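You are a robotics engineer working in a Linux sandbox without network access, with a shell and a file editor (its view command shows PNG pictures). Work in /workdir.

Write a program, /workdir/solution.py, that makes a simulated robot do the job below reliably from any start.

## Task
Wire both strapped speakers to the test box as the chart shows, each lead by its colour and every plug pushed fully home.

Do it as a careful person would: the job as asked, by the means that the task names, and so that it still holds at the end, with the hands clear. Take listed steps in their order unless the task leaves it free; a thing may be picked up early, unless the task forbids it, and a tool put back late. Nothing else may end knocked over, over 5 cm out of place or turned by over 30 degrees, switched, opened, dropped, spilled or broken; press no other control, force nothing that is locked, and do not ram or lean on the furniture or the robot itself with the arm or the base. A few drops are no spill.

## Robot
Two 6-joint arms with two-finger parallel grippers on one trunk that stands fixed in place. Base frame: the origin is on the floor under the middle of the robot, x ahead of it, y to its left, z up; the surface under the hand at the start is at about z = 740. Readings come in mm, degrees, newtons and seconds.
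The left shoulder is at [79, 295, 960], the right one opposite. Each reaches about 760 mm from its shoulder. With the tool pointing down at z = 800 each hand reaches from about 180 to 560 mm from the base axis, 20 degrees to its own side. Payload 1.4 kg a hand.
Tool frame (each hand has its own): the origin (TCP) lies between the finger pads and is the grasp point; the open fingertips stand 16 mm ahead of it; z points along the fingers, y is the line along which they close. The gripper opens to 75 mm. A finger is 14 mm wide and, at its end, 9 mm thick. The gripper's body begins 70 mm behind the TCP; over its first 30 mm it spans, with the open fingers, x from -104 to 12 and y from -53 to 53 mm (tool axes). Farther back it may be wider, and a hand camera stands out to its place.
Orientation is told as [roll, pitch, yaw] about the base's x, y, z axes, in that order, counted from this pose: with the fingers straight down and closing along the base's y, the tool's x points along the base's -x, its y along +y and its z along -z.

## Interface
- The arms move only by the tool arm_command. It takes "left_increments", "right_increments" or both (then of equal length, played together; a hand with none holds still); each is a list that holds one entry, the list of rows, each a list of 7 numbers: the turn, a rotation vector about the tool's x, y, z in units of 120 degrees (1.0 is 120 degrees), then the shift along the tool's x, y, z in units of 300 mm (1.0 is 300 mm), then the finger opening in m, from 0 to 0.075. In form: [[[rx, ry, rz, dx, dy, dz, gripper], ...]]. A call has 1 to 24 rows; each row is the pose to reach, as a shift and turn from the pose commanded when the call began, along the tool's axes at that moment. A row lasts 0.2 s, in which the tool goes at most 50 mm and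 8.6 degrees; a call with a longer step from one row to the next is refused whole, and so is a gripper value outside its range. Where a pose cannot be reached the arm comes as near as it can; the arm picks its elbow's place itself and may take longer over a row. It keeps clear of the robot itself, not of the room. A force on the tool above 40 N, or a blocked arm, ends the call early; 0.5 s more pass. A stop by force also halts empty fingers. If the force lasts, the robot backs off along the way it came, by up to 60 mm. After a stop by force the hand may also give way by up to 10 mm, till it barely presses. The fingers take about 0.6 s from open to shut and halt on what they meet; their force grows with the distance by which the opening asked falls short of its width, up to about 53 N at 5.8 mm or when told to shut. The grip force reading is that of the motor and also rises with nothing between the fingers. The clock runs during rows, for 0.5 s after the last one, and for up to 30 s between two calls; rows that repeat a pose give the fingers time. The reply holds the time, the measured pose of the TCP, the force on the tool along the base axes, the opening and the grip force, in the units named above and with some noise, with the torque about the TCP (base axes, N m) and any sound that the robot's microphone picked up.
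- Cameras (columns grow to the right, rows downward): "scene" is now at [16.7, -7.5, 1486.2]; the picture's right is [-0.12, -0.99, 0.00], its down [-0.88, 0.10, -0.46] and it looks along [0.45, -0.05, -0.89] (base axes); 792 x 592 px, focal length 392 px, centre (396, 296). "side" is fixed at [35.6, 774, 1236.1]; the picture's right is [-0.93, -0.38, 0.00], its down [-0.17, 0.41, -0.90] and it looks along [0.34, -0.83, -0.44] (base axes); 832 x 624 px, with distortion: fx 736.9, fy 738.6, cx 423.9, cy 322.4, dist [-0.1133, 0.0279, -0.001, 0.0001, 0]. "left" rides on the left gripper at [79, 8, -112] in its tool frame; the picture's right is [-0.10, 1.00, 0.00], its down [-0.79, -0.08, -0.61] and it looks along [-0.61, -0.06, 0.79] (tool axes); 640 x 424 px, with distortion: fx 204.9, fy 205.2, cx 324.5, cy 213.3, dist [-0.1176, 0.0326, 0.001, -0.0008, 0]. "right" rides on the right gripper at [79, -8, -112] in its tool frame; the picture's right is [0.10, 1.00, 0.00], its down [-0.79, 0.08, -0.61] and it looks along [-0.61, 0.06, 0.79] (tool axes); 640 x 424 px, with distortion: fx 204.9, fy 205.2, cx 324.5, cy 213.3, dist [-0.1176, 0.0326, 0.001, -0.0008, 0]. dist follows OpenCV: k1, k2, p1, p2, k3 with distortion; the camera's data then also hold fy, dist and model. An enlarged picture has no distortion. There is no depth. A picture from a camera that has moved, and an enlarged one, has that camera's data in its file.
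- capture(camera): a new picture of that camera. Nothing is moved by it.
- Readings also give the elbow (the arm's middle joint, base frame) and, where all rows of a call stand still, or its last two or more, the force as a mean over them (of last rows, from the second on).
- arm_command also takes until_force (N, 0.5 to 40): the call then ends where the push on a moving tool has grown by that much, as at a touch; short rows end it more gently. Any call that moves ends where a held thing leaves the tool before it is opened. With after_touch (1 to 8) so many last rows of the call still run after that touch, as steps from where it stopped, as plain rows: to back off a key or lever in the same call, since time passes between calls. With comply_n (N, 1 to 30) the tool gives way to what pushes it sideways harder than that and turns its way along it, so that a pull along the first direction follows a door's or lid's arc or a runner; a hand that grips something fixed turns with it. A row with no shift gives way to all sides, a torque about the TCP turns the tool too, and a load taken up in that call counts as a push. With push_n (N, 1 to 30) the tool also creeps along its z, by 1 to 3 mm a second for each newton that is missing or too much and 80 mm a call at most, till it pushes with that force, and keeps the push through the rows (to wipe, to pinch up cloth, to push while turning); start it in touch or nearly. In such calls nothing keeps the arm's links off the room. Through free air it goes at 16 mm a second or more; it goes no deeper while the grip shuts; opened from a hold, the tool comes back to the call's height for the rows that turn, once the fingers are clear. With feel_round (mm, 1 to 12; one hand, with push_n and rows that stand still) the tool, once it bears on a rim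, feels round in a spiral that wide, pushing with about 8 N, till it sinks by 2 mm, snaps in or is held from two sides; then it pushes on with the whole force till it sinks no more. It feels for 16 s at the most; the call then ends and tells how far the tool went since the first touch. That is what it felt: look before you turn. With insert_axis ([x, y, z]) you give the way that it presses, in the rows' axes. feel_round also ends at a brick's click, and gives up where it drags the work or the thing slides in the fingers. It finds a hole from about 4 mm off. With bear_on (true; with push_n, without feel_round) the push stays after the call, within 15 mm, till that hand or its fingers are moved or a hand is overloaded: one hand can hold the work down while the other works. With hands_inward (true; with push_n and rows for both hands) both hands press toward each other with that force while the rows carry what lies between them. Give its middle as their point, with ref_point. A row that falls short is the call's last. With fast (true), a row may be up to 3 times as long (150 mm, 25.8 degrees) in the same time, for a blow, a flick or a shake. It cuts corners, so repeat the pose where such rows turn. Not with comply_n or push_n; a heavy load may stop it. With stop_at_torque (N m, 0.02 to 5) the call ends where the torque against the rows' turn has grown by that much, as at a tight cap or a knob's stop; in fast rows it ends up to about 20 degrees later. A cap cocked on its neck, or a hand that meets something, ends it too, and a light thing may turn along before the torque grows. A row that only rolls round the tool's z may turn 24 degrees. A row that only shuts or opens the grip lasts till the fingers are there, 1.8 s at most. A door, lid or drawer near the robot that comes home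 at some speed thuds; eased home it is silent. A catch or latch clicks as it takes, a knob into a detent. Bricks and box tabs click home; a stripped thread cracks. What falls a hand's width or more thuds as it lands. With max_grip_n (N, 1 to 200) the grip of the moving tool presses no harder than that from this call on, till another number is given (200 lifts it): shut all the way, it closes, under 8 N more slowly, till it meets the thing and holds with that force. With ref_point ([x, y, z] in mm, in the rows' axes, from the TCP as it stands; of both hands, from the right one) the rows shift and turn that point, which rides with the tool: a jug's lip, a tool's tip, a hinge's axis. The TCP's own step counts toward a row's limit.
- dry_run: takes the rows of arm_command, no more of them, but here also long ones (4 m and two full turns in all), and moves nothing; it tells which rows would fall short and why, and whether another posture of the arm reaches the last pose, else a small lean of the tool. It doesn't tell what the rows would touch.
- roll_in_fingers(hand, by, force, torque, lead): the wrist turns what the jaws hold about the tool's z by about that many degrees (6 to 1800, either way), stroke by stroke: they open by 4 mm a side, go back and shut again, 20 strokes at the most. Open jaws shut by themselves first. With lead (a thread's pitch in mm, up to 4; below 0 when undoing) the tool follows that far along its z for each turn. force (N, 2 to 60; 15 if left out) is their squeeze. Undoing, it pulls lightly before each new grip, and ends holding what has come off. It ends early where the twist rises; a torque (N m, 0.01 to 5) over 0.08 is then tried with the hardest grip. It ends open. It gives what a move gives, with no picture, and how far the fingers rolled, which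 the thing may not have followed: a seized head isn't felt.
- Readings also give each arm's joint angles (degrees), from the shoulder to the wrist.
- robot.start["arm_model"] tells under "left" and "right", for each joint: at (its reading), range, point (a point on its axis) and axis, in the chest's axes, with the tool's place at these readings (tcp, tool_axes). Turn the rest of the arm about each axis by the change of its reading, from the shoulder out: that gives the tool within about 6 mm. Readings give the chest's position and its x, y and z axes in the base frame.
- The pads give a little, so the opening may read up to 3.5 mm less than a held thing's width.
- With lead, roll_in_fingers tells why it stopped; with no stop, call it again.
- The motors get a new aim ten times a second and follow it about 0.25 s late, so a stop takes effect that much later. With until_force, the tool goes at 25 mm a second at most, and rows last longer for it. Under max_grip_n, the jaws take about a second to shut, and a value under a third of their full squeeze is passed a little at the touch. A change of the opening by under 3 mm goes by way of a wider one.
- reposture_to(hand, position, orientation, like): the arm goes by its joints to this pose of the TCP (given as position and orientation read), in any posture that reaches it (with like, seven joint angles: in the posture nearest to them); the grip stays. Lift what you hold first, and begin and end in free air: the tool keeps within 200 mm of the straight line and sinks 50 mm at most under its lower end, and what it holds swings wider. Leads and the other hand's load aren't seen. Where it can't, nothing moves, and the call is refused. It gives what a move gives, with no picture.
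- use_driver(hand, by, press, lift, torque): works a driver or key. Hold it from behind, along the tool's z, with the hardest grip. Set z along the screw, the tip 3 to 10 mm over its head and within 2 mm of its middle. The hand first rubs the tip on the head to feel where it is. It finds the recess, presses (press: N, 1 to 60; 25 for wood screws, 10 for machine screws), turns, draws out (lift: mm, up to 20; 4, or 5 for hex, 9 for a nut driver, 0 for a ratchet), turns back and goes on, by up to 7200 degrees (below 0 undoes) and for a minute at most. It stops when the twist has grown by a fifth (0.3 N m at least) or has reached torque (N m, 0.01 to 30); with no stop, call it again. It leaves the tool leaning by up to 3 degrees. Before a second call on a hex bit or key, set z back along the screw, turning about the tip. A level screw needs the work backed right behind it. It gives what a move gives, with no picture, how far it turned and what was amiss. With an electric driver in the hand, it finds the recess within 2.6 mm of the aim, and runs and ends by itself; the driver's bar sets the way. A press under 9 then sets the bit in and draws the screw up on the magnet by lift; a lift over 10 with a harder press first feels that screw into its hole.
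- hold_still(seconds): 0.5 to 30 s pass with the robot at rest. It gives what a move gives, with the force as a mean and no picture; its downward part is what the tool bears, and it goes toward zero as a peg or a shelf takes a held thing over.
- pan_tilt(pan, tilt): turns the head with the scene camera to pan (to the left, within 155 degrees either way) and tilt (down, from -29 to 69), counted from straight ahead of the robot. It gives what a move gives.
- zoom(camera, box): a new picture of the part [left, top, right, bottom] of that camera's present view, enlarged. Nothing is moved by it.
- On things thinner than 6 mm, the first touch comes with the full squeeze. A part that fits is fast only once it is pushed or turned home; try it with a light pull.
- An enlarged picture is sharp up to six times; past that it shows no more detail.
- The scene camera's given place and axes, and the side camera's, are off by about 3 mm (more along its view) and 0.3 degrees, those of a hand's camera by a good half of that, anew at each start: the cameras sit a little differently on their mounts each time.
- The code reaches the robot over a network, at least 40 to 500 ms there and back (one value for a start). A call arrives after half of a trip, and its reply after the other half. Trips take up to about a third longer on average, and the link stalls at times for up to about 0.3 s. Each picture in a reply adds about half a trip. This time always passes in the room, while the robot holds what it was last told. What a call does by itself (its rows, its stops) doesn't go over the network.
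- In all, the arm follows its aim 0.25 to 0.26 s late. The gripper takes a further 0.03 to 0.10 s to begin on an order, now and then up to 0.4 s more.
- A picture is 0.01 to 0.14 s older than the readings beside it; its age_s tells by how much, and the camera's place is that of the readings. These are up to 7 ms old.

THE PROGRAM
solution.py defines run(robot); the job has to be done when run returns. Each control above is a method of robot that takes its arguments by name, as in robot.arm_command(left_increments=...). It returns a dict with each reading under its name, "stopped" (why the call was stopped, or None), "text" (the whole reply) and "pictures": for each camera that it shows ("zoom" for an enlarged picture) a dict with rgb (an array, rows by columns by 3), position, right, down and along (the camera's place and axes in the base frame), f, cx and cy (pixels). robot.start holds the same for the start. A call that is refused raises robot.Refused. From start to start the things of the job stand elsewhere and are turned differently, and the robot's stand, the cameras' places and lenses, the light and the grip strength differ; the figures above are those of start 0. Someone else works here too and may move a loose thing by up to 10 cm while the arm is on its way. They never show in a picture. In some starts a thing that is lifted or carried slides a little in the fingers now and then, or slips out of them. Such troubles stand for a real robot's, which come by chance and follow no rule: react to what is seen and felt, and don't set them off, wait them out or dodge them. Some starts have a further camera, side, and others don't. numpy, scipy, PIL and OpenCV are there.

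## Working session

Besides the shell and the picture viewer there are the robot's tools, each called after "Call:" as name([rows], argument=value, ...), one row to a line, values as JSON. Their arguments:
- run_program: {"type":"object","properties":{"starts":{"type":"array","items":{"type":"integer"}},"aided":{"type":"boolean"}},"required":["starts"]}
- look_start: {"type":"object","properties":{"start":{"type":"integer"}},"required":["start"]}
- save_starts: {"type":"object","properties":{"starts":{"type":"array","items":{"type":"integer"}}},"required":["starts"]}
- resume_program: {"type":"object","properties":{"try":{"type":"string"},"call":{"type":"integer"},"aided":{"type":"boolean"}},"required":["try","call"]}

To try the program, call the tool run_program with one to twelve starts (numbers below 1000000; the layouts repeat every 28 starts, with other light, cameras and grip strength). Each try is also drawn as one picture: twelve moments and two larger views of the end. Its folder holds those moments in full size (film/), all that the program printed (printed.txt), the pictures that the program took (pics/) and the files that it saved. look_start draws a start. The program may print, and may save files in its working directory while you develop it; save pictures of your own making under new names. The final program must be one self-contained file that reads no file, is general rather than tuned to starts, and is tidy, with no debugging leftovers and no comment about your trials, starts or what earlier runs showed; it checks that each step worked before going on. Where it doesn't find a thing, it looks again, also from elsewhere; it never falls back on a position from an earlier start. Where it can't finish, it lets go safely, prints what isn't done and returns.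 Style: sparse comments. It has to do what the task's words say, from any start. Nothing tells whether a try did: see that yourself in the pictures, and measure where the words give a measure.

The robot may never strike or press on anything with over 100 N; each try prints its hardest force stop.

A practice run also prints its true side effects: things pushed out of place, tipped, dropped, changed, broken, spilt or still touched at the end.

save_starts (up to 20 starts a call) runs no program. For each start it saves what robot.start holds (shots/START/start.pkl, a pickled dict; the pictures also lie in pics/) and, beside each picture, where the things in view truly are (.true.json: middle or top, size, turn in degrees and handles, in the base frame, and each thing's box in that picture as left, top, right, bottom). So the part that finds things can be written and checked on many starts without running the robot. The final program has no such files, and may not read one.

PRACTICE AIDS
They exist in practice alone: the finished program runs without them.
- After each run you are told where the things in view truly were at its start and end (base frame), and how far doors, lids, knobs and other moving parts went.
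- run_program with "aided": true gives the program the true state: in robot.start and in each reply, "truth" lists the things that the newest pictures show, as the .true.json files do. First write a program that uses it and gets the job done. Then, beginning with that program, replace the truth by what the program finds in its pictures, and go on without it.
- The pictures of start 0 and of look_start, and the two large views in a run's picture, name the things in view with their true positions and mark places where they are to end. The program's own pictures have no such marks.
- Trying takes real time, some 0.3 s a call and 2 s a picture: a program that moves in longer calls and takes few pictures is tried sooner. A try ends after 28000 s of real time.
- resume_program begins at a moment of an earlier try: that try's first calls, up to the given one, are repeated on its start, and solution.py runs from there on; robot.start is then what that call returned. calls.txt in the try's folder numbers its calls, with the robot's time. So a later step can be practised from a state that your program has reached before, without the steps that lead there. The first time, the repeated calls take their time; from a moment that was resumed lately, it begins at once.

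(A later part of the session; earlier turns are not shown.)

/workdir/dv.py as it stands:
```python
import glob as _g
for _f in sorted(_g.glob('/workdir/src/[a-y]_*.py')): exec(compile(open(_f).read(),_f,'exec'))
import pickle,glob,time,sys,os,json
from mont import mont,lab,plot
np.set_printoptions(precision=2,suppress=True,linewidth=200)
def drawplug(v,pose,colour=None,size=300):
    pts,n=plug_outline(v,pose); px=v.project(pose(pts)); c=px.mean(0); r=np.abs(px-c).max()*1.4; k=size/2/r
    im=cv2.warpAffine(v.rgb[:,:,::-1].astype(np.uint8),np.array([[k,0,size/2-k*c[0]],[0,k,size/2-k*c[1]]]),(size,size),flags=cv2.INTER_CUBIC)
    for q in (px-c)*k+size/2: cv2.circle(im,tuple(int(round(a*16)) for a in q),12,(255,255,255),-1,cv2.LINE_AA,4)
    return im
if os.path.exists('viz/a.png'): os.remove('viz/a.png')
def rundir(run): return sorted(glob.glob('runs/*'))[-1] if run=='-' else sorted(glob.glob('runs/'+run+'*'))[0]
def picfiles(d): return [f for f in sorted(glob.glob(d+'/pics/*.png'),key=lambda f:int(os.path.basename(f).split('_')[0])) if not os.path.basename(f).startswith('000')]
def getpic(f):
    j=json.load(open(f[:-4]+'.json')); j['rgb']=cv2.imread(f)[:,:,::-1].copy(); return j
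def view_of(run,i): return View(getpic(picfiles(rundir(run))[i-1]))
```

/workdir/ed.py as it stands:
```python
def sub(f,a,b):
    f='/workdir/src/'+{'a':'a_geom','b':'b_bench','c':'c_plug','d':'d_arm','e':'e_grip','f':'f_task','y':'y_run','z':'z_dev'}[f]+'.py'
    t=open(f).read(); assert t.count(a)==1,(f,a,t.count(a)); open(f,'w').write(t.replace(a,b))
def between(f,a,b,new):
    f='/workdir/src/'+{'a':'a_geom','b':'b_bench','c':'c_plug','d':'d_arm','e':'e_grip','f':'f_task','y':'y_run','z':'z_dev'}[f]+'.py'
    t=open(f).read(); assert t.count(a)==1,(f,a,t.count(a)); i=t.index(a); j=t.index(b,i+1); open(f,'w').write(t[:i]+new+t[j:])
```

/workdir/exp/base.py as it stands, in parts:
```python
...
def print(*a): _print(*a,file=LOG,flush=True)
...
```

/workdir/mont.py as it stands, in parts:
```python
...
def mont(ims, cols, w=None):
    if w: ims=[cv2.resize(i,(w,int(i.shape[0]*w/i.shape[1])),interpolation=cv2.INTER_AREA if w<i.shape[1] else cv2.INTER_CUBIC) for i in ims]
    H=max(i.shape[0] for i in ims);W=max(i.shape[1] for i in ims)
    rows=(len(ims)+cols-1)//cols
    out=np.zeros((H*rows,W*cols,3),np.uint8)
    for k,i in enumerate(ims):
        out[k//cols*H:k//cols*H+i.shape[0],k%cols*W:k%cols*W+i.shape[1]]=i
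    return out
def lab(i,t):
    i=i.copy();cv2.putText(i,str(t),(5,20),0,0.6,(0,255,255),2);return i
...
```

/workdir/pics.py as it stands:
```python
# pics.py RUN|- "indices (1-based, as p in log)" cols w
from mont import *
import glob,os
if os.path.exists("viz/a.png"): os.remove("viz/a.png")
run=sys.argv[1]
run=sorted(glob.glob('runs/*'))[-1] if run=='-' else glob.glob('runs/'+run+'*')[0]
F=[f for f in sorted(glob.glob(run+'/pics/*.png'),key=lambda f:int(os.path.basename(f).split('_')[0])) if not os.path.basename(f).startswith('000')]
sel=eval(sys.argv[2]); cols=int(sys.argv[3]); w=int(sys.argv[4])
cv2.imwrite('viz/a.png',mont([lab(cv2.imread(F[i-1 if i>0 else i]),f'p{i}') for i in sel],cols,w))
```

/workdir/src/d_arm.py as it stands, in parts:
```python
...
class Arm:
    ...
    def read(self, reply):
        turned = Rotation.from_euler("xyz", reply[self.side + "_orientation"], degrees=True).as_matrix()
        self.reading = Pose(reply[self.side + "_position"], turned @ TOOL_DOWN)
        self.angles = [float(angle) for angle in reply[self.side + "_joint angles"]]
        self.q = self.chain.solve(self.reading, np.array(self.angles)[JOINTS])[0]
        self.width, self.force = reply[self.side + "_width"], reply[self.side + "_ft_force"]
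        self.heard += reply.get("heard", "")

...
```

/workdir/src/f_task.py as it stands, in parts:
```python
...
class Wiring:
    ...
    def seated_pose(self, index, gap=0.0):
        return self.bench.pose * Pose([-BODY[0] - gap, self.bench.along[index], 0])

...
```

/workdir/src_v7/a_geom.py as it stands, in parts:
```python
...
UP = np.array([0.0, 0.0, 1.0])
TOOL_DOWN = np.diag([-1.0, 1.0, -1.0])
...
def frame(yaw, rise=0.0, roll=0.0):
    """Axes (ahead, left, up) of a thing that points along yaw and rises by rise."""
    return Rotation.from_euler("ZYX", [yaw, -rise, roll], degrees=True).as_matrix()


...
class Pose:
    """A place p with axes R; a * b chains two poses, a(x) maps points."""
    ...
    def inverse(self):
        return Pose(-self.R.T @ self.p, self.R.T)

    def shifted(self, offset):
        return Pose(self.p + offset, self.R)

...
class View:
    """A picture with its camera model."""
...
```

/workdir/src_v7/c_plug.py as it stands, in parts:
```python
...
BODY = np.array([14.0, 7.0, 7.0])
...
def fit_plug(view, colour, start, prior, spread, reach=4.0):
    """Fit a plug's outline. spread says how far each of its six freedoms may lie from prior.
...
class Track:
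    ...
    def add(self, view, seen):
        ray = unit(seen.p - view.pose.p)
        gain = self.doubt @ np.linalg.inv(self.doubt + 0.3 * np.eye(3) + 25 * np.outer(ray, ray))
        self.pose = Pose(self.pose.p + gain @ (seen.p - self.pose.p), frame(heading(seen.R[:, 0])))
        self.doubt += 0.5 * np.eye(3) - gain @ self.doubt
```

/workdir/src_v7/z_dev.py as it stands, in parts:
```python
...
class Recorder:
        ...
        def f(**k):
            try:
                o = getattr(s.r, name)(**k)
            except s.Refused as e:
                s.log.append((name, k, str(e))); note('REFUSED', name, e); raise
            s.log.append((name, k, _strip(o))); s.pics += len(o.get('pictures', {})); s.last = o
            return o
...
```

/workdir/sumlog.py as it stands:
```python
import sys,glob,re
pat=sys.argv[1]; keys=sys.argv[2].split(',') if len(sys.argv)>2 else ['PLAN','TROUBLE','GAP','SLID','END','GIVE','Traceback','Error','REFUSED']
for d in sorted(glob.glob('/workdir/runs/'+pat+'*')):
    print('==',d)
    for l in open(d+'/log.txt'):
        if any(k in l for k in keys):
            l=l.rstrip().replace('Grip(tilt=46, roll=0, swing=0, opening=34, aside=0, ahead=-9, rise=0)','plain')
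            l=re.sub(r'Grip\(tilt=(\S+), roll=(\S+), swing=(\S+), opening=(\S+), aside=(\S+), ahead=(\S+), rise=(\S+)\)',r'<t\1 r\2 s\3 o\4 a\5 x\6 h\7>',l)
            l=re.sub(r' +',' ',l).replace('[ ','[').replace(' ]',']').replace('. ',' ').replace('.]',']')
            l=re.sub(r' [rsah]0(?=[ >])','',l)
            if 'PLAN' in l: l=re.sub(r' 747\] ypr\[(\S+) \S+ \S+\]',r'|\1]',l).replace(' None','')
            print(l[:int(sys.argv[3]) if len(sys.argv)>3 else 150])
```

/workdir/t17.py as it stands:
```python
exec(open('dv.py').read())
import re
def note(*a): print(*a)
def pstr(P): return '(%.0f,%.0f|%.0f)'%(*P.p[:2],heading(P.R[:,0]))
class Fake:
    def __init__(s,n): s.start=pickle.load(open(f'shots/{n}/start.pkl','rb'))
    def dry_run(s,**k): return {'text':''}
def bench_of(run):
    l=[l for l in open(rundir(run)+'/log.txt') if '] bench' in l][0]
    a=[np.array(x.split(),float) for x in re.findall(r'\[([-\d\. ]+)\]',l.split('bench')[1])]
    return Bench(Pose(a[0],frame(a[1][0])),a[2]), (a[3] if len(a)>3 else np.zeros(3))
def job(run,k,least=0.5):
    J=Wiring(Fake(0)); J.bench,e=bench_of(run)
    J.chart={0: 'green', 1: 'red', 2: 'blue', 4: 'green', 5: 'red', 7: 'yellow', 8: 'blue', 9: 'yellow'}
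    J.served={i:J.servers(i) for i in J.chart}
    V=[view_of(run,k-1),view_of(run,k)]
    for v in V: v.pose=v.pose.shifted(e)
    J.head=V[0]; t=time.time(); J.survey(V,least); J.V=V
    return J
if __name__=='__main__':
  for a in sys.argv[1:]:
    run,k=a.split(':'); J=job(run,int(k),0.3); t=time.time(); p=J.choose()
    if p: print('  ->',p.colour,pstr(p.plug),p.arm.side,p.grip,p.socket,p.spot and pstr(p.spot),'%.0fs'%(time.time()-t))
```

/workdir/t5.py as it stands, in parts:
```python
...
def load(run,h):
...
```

```bash
cd /workdir && cat > t33.py <<'E'
__name__='x'
exec(open('t17.py').read())
CH={0: 'green', 1: 'red', 2: 'blue', 4: 'green', 5: 'red', 7: 'yellow', 8: 'blue', 9: 'yellow'}
out=[]
for d in sorted(glob.glob('runs/02[5-8]_*')):
    run=d[5:]; b,e=bench_of(run); last={}
    for l in open(d+'/log.txt'):
        m=re.match(r'\[\d+ p(\d+)\] GAP (\d) \[\s*(\S+).*\] (\S+)$',l.strip())
        if m: last[int(m[2])]=(int(m[1]),-float(m[3]),float(m[4]))
    for i,(p,g,sh) in last.items():
        if sh>0.9 and abs(g)<0.7: continue
        v=view_of(run,p); v.pose=v.pose.shifted(e)
        sp=lambda gap: b.pose*Pose([-BODY[0]-gap,b.along[i],0]); flush=sp(0)
        fits=[fit_plug(v,CH[i],sp(gap)*R,flush*R,[8,1,0.3,12,1.5,3],2) for gap in (0,4,8) for R in [Pose(R=frame(0,0,r)) for r in (0,30,-30)]]
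        pose,share=max(fits,key=lambda f:f[1]); q=flush.inverse()*pose
        print(run,i,'old %.1f %.2f'%(g,sh),'new %.1f %.2f roll %.0f'%(-q.p[0],share,Rotation.from_matrix(q.R).as_euler('ZYX',degrees=True)[2]))
E
python t33.py
```

```text
025_start114 5 old 1.1 1.00 new 1.1 1.00 roll -4
025_start114 7 old 0.1 0.90 new 0.0 0.91 roll -5
026_start115 4 old -1.5 0.93 new 0.1 0.98 roll 1
026_start115 7 old 0.0 0.88 new 0.0 0.98 roll -3
026_start116 1 old 0.6 0.80 new 0.6 0.97 roll 32
026_start116 7 old 0.2 0.85 new 0.3 0.98 roll -1
026_start132 2 old 0.4 0.79 new 0.5 0.92 roll 5
026_start132 7 old 0.2 0.84 new 0.2 0.87 roll -6
026_start135 4 old -1.8 0.76 new -1.9 0.88 roll 3
026_start136 7 old -0.1 0.89 new 0.0 0.89 roll -4
026_start138 4 old 0.2 0.90 new 0.2 0.96 roll -2
027_start141 1 old 0.9 1.00 new 1.0 0.98 roll 3
027_start141 4 old 0.1 0.84 new -1.6 0.87 roll 3
027_start146 4 old 0.1 0.83 new 0.1 0.91 roll 2
027_start146 7 old 0.1 0.87 new 0.0 1.00 roll -3
027_start148 1 old 1.1 0.98 new 0.9 0.98 roll 6
027_start153 5 old -1.8 0.93 new -0.1 0.98 roll -4
027_start153 7 old 0.2 0.82 new 0.2 0.97 roll -2
027_start154 4 old -0.7 0.94 new -0.5 0.97 roll -4
027_start156 7 old 0.3 0.87 new 0.3 0.88 roll -12
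027_start156 9 old 0.4 0.90 new 0.4 0.90 roll -2
027_start157 1 old 0.7 1.00 new 0.6 0.99 roll 3
027_start157 8 old -0.8 0.90 new -0.7 0.90 roll -5
027_start161 4 old -2.0 0.79 new -2.0 0.85 roll 5
027_start161 7 old 0.2 0.87 new 0.3 1.00 roll -1
027_start167 4 old -0.1 0.90 new -0.0 0.93 roll -4
028_start169 0 old 0.3 0.78 new -0.1 0.98 roll -56
028_start169 4 old -1.6 0.91 new -1.6 0.89 roll 1
028_start169 5 old -1.7 0.93 new 0.0 0.98 roll -3
028_start169 7 old 0.1 0.90 new 0.1 0.99 roll -8
028_start170 8 old -0.5 0.87 new -0.4 0.87 roll -3
028_start171 5 old 1.1 0.99 new 1.1 0.99 roll -3
028_start171 0 old 1.2 0.58 new 0.5 0.98 roll -59
028_start171 4 old -1.5 0.77 new -1.5 0.88 roll 4
028_start171 7 old 0.3 0.90 new 0.3 1.00 roll -1
028_start171 8 old -0.8 0.98 new -1.0 0.98 roll -4
028_start171 9 old 0.8 0.96 new 0.6 0.95 roll -3
028_start172 8 old 0.7 0.98 new 0.7 0.97 roll -4
028_start177 7 old 0.6 0.87 new 0.6 0.90 roll -8
028_start178 4 old -0.2 0.86 new -0.1 0.88 roll 0
028_start181 4 old 6.0 0.95 new 6.0 0.93 roll 1
028_start183 7 old 0.1 0.80 new 0.1 0.98 roll -3
028_start185 4 old 0.3 0.75 new 0.2 0.86 roll 3
028_start185 7 old 0.3 0.82 new 0.4 0.97 roll -3
028_start185 8 old 0.7 0.95 new 0.8 0.95 roll -4
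028_start189 4 old 0.4 0.83 new 0.5 0.92 roll -4
```

```bash
cd /workdir && python pics.py 028_start171 "[286]" 1 700 && cat > t34.py <<'E'
__name__='x'
exec(open('t17.py').read())
CH={0: 'green', 1: 'red', 2: 'blue', 4: 'green', 5: 'red', 7: 'yellow', 8: 'blue', 9: 'yellow'}
ims=[]
for run,i in [('026_start135',4),('027_start141',4),('027_start161',4),('028_start169',4),('028_start171',4),('028_start171',8),('027_start157',8),('028_start171',5)]:
    b,e=bench_of(run)
    for l in open(rundir(run)+'/log.txt'):
        m=re.match(r'\[\d+ p(\d+)\] GAP %d'%i,l)
        if m: p=int(m[1])
    v=view_of(run,p); v.pose=v.pose.shifted(e)
    sp=lambda gap: b.pose*Pose([-BODY[0]-gap,b.along[i],0]); flush=sp(0)
    fits=[fit_plug(v,CH[i],sp(gap)*R,flush*R,[8,1,0.3,12,1.5,3],2) for gap in (0,4,8) for R in [Pose(R=frame(0,0,r)) for r in (0,30,-30)]]
    pose,share=max(fits,key=lambda f:f[1]); ims.append(lab(drawplug(v,pose,size=380),'%.1f'%(-(flush.inverse()*pose).p[0])))
cv2.imwrite('viz/a.png',mont(ims,4,380))
E
python t34.py
```

```text
(no output)
```

View /workdir/viz/a.png

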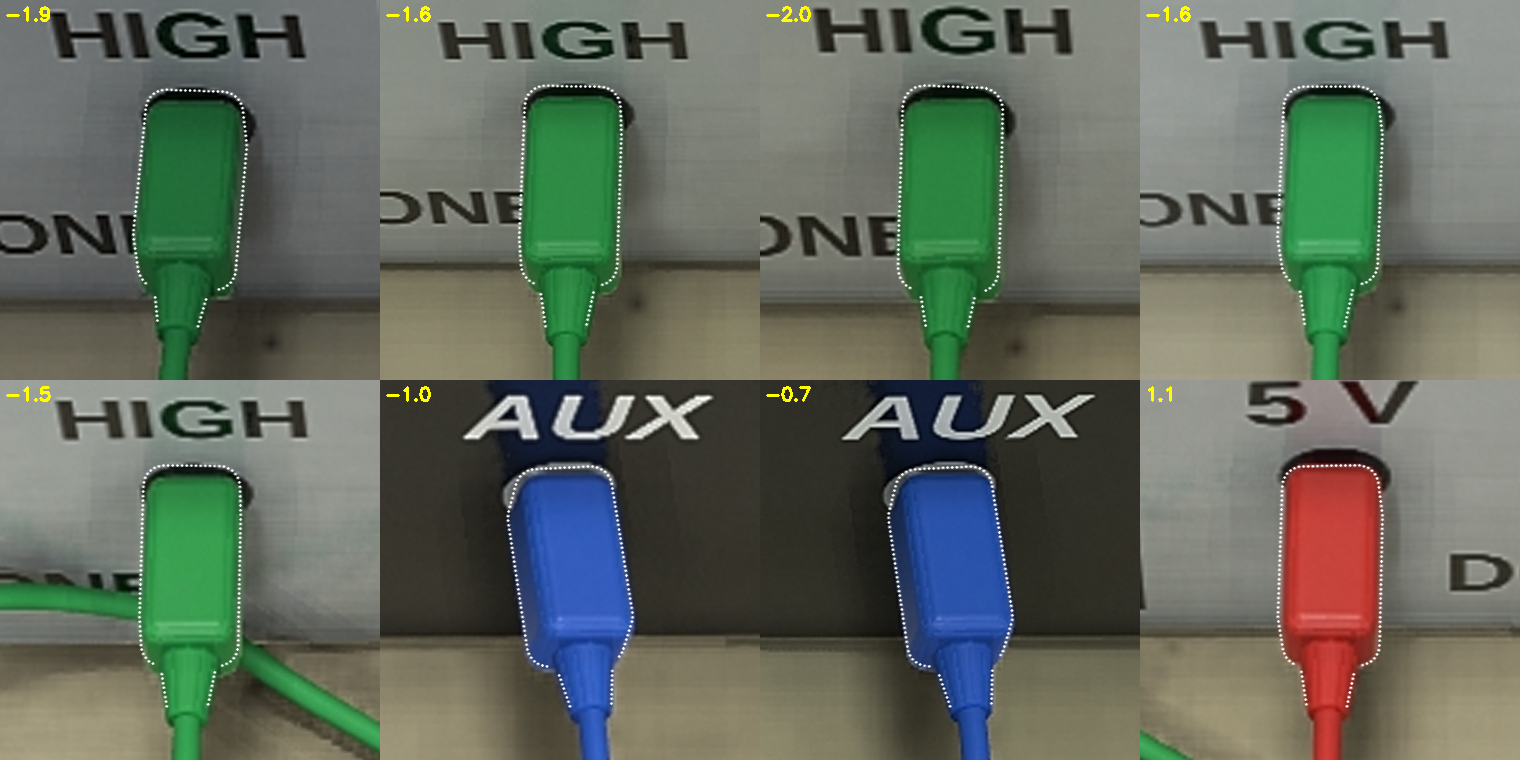

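```bash
cd /workdir && python - <<'E'
from ed import *
between('f','''        flush = self.seated_pose(index)
        fits =''','''    # ------------------------------------------------------------ planning''','''        flush, fits = self.seated_pose(index), []
        for gap, roll in itertools.product((0.5, 2, 4.5, 8), (0, 30, -30)):
            start = self.seated_pose(index, gap) * Pose(R=frame(0, 0, roll))
            pose, share = fit_plug(view, self.chart[index], start, start, [8, 1, 0.3, 12, 1.5, 3], 1.5)
            gap = -flush.inverse()(pose.p)[0]
            # Nothing lies deeper than flush: such a fit has taken the socket's ring for the plug's edge.
            fits.append((share + 0.3 * min(gap + 0.3, 0), gap))
        note('GAP', index, np.round([-max(fits)[1], 0], 1), round(max(fits)[0], 2))  #dev
        return max(fits)[1]

''')
E
grep -n -A16 "def gap" src/f_task.py | head -24; cat > t35.py <<'E'
__name__='x'
exec(open('t17.py').read())
def note(*a): pass
CH={0: 'green', 1: 'red', 2: 'blue', 4: 'green', 5: 'red', 7: 'yellow', 8: 'blue', 9: 'yellow'}
J=Wiring(Fake(0)); J.chart=CH; res=[]; t=time.time()
for d in sorted(glob.glob('runs/02[78]_*')):
    run=d[5:]; J.bench,e=bench_of(run); seen=set()
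    for l in open(d+'/log.txt'):
        m=re.match(r'\[\d+ p(\d+)\] GAP (\d) \[\s*(\S+).*\] (\S+)$',l.strip())
        if not m or (m[2],round(float(m[3]))) in seen: continue
        seen.add((m[2],round(float(m[3]))))
        v=view_of(run,int(m[1])); v.pose=v.pose.shifted(e); J.head=v; J.scene=lambda box: v
        g=J.gap(int(m[2])); res.append(g)
        if abs(g+float(m[3]))>0.35: print(run,m[2],'old',-float(m[3]),m[4],'new %.1f'%g)
print(len(res),np.percentile(res,[0,5,25,50,75,90]),(time.time()-t)/len(res))
E
python t35.py
```

```text
161:    def gap(self, index):
162-        """How far a seated plug stands off its socket, as the head sees it."""
163-        view = self.scene(self.head.box_at(self.bench.socket(index), 6))
164-        flush, fits = self.seated_pose(index), []
165-        for gap, roll in itertools.product((0.5, 2, 4.5, 8), (0, 30, -30)):
166-            start = self.seated_pose(index, gap) * Pose(R=frame(0, 0, roll))
167-            pose, share = fit_plug(view, self.chart[index], start, start, [8, 1, 0.3, 12, 1.5, 3], 1.5)
168-            gap = -flush.inverse()(pose.p)[0]
169-            # Nothing lies deeper than flush: such a fit has taken the socket's ring for the plug's edge.
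170-            fits.append((share + 0.3 * min(gap + 0.3, 0), gap))
171-        note('GAP', index, np.round([-max(fits)[1], 0], 1), round(max(fits)[0], 2))  #dev
172-        return max(fits)[1]
173-
174-    # ------------------------------------------------------------ planning
175-
176-    def free_sockets(self, colour):
177-        return [index for index in self.chart if self.chart[index] == colour and index not in self.seated]Traceback (most recent call last):
  File "/workdir/t35.py", line 5, in <module>
    J=Wiring(Fake(0)); J.chart=CH; res=[]; t=time.time()
  File "/workdir/src/f_task.py", line 44, in __init__
    self.troubles = (Blocked, robot.Refused, ValueError, LookupError, QhullError, cv2.error)
                              ^^^^^^^^^^^^^
AttributeError: 'Fake' object has no attribute 'Refused'
```

```bash
cd /workdir && sed -i 's/^class Fake:/class Fake:\n    class Refused(Exception): pass/' t17.py && python t35.py
```

```text
027_start153 4 old -0.7 0.92 new -0.3
027_start153 5 old -1.8 0.93 new -0.2
027_start161 4 old -2.0 0.79 new -0.1
027_start165 9 old 0.4 0.99 new -0.0
028_start169 4 old -1.6 0.91 new 3.5
028_start169 5 old -1.7 0.93 new -0.6
028_start171 0 old 0.8 0.71 new 0.3
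028_start171 2 old -0.3 1.0 new 0.5
028_start171 4 old -0.4 0.81 new 0.4
028_start171 0 old -0.6 0.75 new 0.4
028_start171 0 old 1.6 0.73 new 0.8
028_start171 4 old -1.5 0.77 new 0.3
208 [-0.71 -0.27 -0.01  0.19  0.45  0.82] 0.18983438381781945
```

```bash
cd /workdir && python - <<'E'
from ed import *
sub('f',"for gap, roll in itertools.product((0.5, 2, 4.5, 8), (0, 30, -30)):","for (gap, reach), roll in itertools.product([(0, 0.6), (1.2, 0.6), (0.5, 1.5), (4, 2), (8, 2)], (0, 30, -30)):")
sub('f',"[8, 1, 0.3, 12, 1.5, 3], 1.5)","[8, 1, 0.3, 12, 1.5, 3], reach)")
E
python t35.py
```

```text
027_start153 4 old -0.7 0.92 new -0.2
027_start153 5 old -1.8 0.93 new -0.1
027_start157 8 old -0.9 0.91 new -0.0
027_start161 4 old -2.0 0.79 new -0.1
027_start165 9 old 0.4 0.99 new -0.0
028_start169 0 old 0.3 0.78 new -0.1
028_start169 4 old -1.6 0.91 new -0.4
028_start169 5 old -1.7 0.93 new -0.3
028_start171 0 old 0.8 0.71 new 0.3
028_start171 2 old -0.3 1.0 new 0.1
028_start171 4 old -0.4 0.81 new 0.5
028_start171 0 old -0.6 0.75 new 0.4
028_start171 0 old 1.6 0.73 new 0.8
028_start171 9 old 0.8 0.95 new 0.4
028_start171 4 old -1.5 0.77 new 2.0
208 [-0.71 -0.26 -0.02  0.19  0.45  0.8 ] 0.2443191111087799
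```

```bash
cd /workdir && grep -c "plug isn't where" runs/02[2-8]*/log.txt | grep -v ":0"; cat > hv.py <<'E'
__name__='x'
exec(open('t17.py').read())
def hand_view(run,p):
    d=rundir(run); start=pickle.load(open(d+'/rec.pkl','rb'))[0]; last=None
    for l in open(d+'/log.txt'):
        m=re.match(r'\[\d+ p(\d+)\]\s+mv (\w) \[(.*?)\] ypr\[(.*?)\]',l)
        if m and int(m[1])<p: last=m
    side={'l':'left','r':'right'}[last[2]]; y=np.array(last[4].split(),float)
    pose=Pose(np.array(last[3].split(),float),frame(*y)@TOOL_DOWN)
    rd=Pose(start[side+'_position'],Rotation.from_euler('xyz',start[side+'_orientation'],degrees=True).as_matrix()@TOOL_DOWN)
    pic=dict(start['pictures'][side]); pic['rgb']=np.zeros((4,4,3),np.uint8)
    v=view_of(run,p); v.pose=pose*rd.inverse()*View(pic).pose
    return v
E
python sumlog.py 028_start181 plug 110 | sed -n '/^\[109[0-9]/,$p' | head -40; python pics.py 028_start181 "[237,240,243,244,245,276,279,282]" 4 400
```

```text
runs/023_start36/log.txt:4
runs/023_start58/log.txt:35
runs/028_start181/log.txt:5
[1094 p237] plug [0.2 -3.5 0.1] ypr[-6.9 -1.8 7.3] 0.33 0.0
[1094 p237] TROUBLE the green plug isn't where it was
[1102 p240] plug [-0.7 -3.7 1.9] ypr[-3.1 -0.5 2.2] 0.42 0.0
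[1102 p240] TROUBLE the green plug isn't where it was
[1116 p243] plug [6.6 -3.2 2.2] ypr[0.4 -0.7 2.3] 0.47 0.33
[1118 p244] plug [-0.5 1.9 4.7] ypr[-8 -5 0.5] 0.44 0.52
[1123 p245] plug low [0.01 -1.13 1.12] [1.9 -1.8 1.2] ypr[-0.6 -4.9 -1.3] 0.76
[1164 p254] plug [12.5 -7 -4.8] ypr[25.8 -15 16.5] 0.84 0.36
[1166 p255] plug [9 1 -6.9] ypr[-7.3 -10.4 75.4] 0.67 0.32
[1166 p255] plug [-4.4 2.3 1.8] ypr[-4.7 -1.6 1.9] 0.58 0.0
[1171 p256] plug low [1.43 0.35 -1.72] [0.8 0.1 -1.5] ypr[0.9 0.2 3.8] 0.27
[1217 p265] plug [11.3 -2.1 1.6] ypr[12.6 -2.3 1.6] 0.59 0.43
[1219 p266] plug [7.3 -0.1 -6.4] ypr[-5.9 -10.1 72.9] 0.64 0.37
[1219 p266] plug [-5.9 1 2.4] ypr[-3.5 -2.4 0.5] 0.57 0.0
[1224 p267] plug low [0.05 1.45 -0.29] [-1.5 1.6 -3.2] ypr[2.3 -1.8 1.1] 0.31
[1265 p276] plug [-1.9 1.4 3.8] ypr[-4.6 0.8 -0.9] 0.42 0.0
[1265 p276] TROUBLE the green plug isn't where it was
[1273 p279] plug [2 -4.3 0.5] ypr[6.1 -3.7 1.1] 0.46 0.0
[1273 p279] TROUBLE the green plug isn't where it was
[1281 p282] plug [2.6 -4.4 0.7] ypr[5.6 -3.5 0.9] 0.49 0.0
[1281 p282] TROUBLE the green plug isn't where it was
```

View /workdir/viz/a.png

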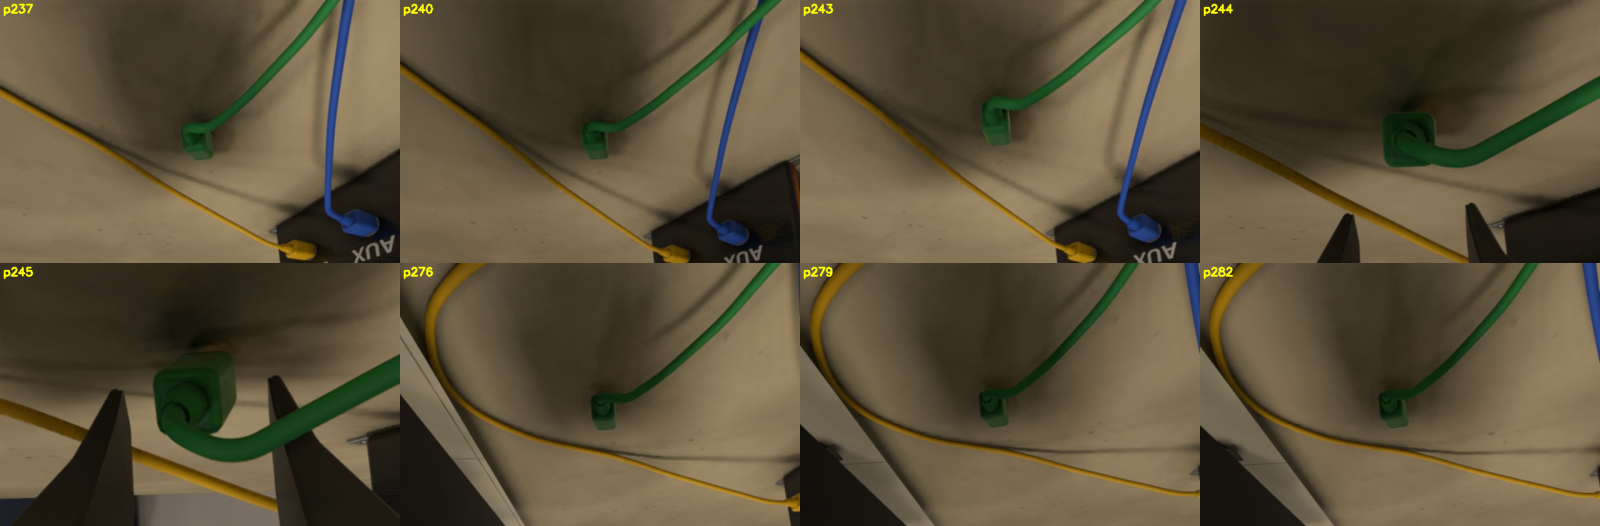

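```bash
cd /workdir && cat > t36.py <<'E'
exec(open('hv.py').read())
def ypr(P): return Rotation.from_matrix(P.R).as_euler('ZYX',degrees=True)*[1,-1,1]
ims=[]
for p,x,y,yaw in [(237,305.8,-211.8,-56),(240,310.6,-217.4,-47),(243,310.6,-217.4,-47),(244,312,-220,-47),(245,312,-220,-50),(254,367.3,-116.1,-33),(255,367.3,-116.1,-33),(256,367.3,-116.1,-33),(265,302.6,-212.3,-54),(276,242.8,-188.3,-81),(279,249.4,-196.3,-86),(282,249.4,-196.3,-86)]:
    v=hand_view('028_start181',p); st=Pose([x,y,748],frame(yaw)); fits=[]; t=time.time()
    for pitch,dz in ((0,0),(-20,4.5),(-35,10),(-50,15)):
        s=(st*Pose(R=frame(0,pitch))).shifted(UP*dz)
        a=fit_plug(v,'green',s,s,[5,5,3,8,8,12],4); fits.append(a)
    best=max(fits,key=lambda f:f[1])
    print(p,' '.join('%.2f(%.0f)'%(f[1],ypr(f[0])[1]) for f in fits),best[0].p.round(1),ypr(best[0]).round())
    ims.append(lab(drawplug(v,best[0],size=260),p))
cv2.imwrite('viz/a.png',mont(ims,6,260))
E
python t36.py
```

```text
237 0.34(4) 0.89(-25) 0.89(-26) 0.62(-54) [ 307.6 -217.9  753.1] [-47. -26.   5.]
240 0.50(-11) 0.84(-23) 0.78(-25) 0.59(-58) [ 311.1 -223.5  749.8] [-47. -23.   2.]
243 0.51(-12) 0.82(-25) 0.81(-25) 0.51(-64) [ 310.1 -221.1  750.8] [-47. -25.   3.]
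244 0.53(-11) 0.90(-20) 0.58(-28) 0.43(-64) [ 311.6 -218.3  754.2] [-46. -20.   4.]
245 0.46(-5) 0.82(-25) 0.46(-35) 0.38(-52) [ 310.8 -218.6  754. ] [-40. -25.   6.]
254 0.27(2) 1.00(-25) 1.00(-26) 1.00(-27) [ 369.6 -125.2  751.3] [-12. -25.   1.]
255 0.38(-7) 0.40(-15) 0.35(-22) 0.38(-38) [ 363.  -118.3  757.2] [-43. -15. -16.]
256 0.33(-15) 0.44(-27) 0.47(-36) 0.00(-50) [ 362.2 -120.6  755.3] [-39. -36. -11.]
265 0.98(-22) 1.00(-25) 1.00(-26) 1.00(-28) [ 305.4 -220.3  751. ] [-45. -25.   2.]
276 0.40(6) 0.51(-14) 0.91(-29) 0.73(-54) [ 247.1 -198.9  751.4] [-72. -29.   5.]
279 0.46(-7) 0.83(-24) 0.83(-24) 0.34(-57) [ 245.4 -195.6  754.5] [-80. -24.   1.]
282 0.44(-4) 0.88(-24) 0.65(-37) 0.35(-59) [ 245.2 -197.8  753.4] [-80. -24.   1.]
```

View /workdir/viz/a.png

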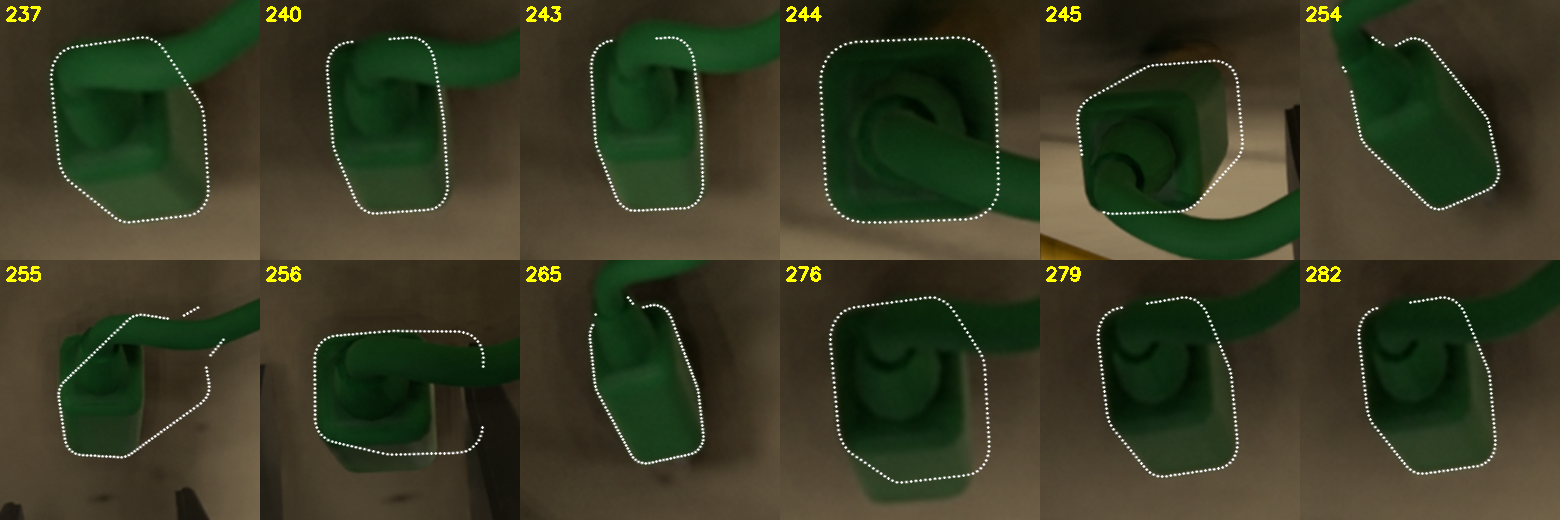

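```bash
cd /workdir && ls && wc -l src/*.py
```

```text
__pycache__
build.py
dv.py
ed.py
exp
heldset.pkl
hv.py
layouts.pkl
mont.py
pics
pics.py
runs
sh.sh
shots
show.py
solution.py
src
src_v1
src_v2
src_v3
src_v4
src_v5
src_v6
src_v7
start0
sumlog.py
sv.py
t1.py
t10.py
t11.py
t12.py
t13.py
t14.py
t15.py
t16.py
t17.py
t18.py
t19.py
t2.py
t20.py
t21.py
t22.py
t23.py
t24.py
t25.py
t26.py
t27.py
t28.py
t29.py
t3.py
t30.py
t31.py
t32.py
t33.py
t34.py
t35.py
t36.py
t4.py
t5.py
t6.py
t7.py
t8.py
t9.py
tt.py
viz
  133 src/a_geom.py
  181 src/b_bench.py
  226 src/c_plug.py
  303 src/d_arm.py
  163 src/e_grip.py
  740 src/f_task.py
    9 src/y_run.py
   44 src/z_dev.py
 1799 total
```

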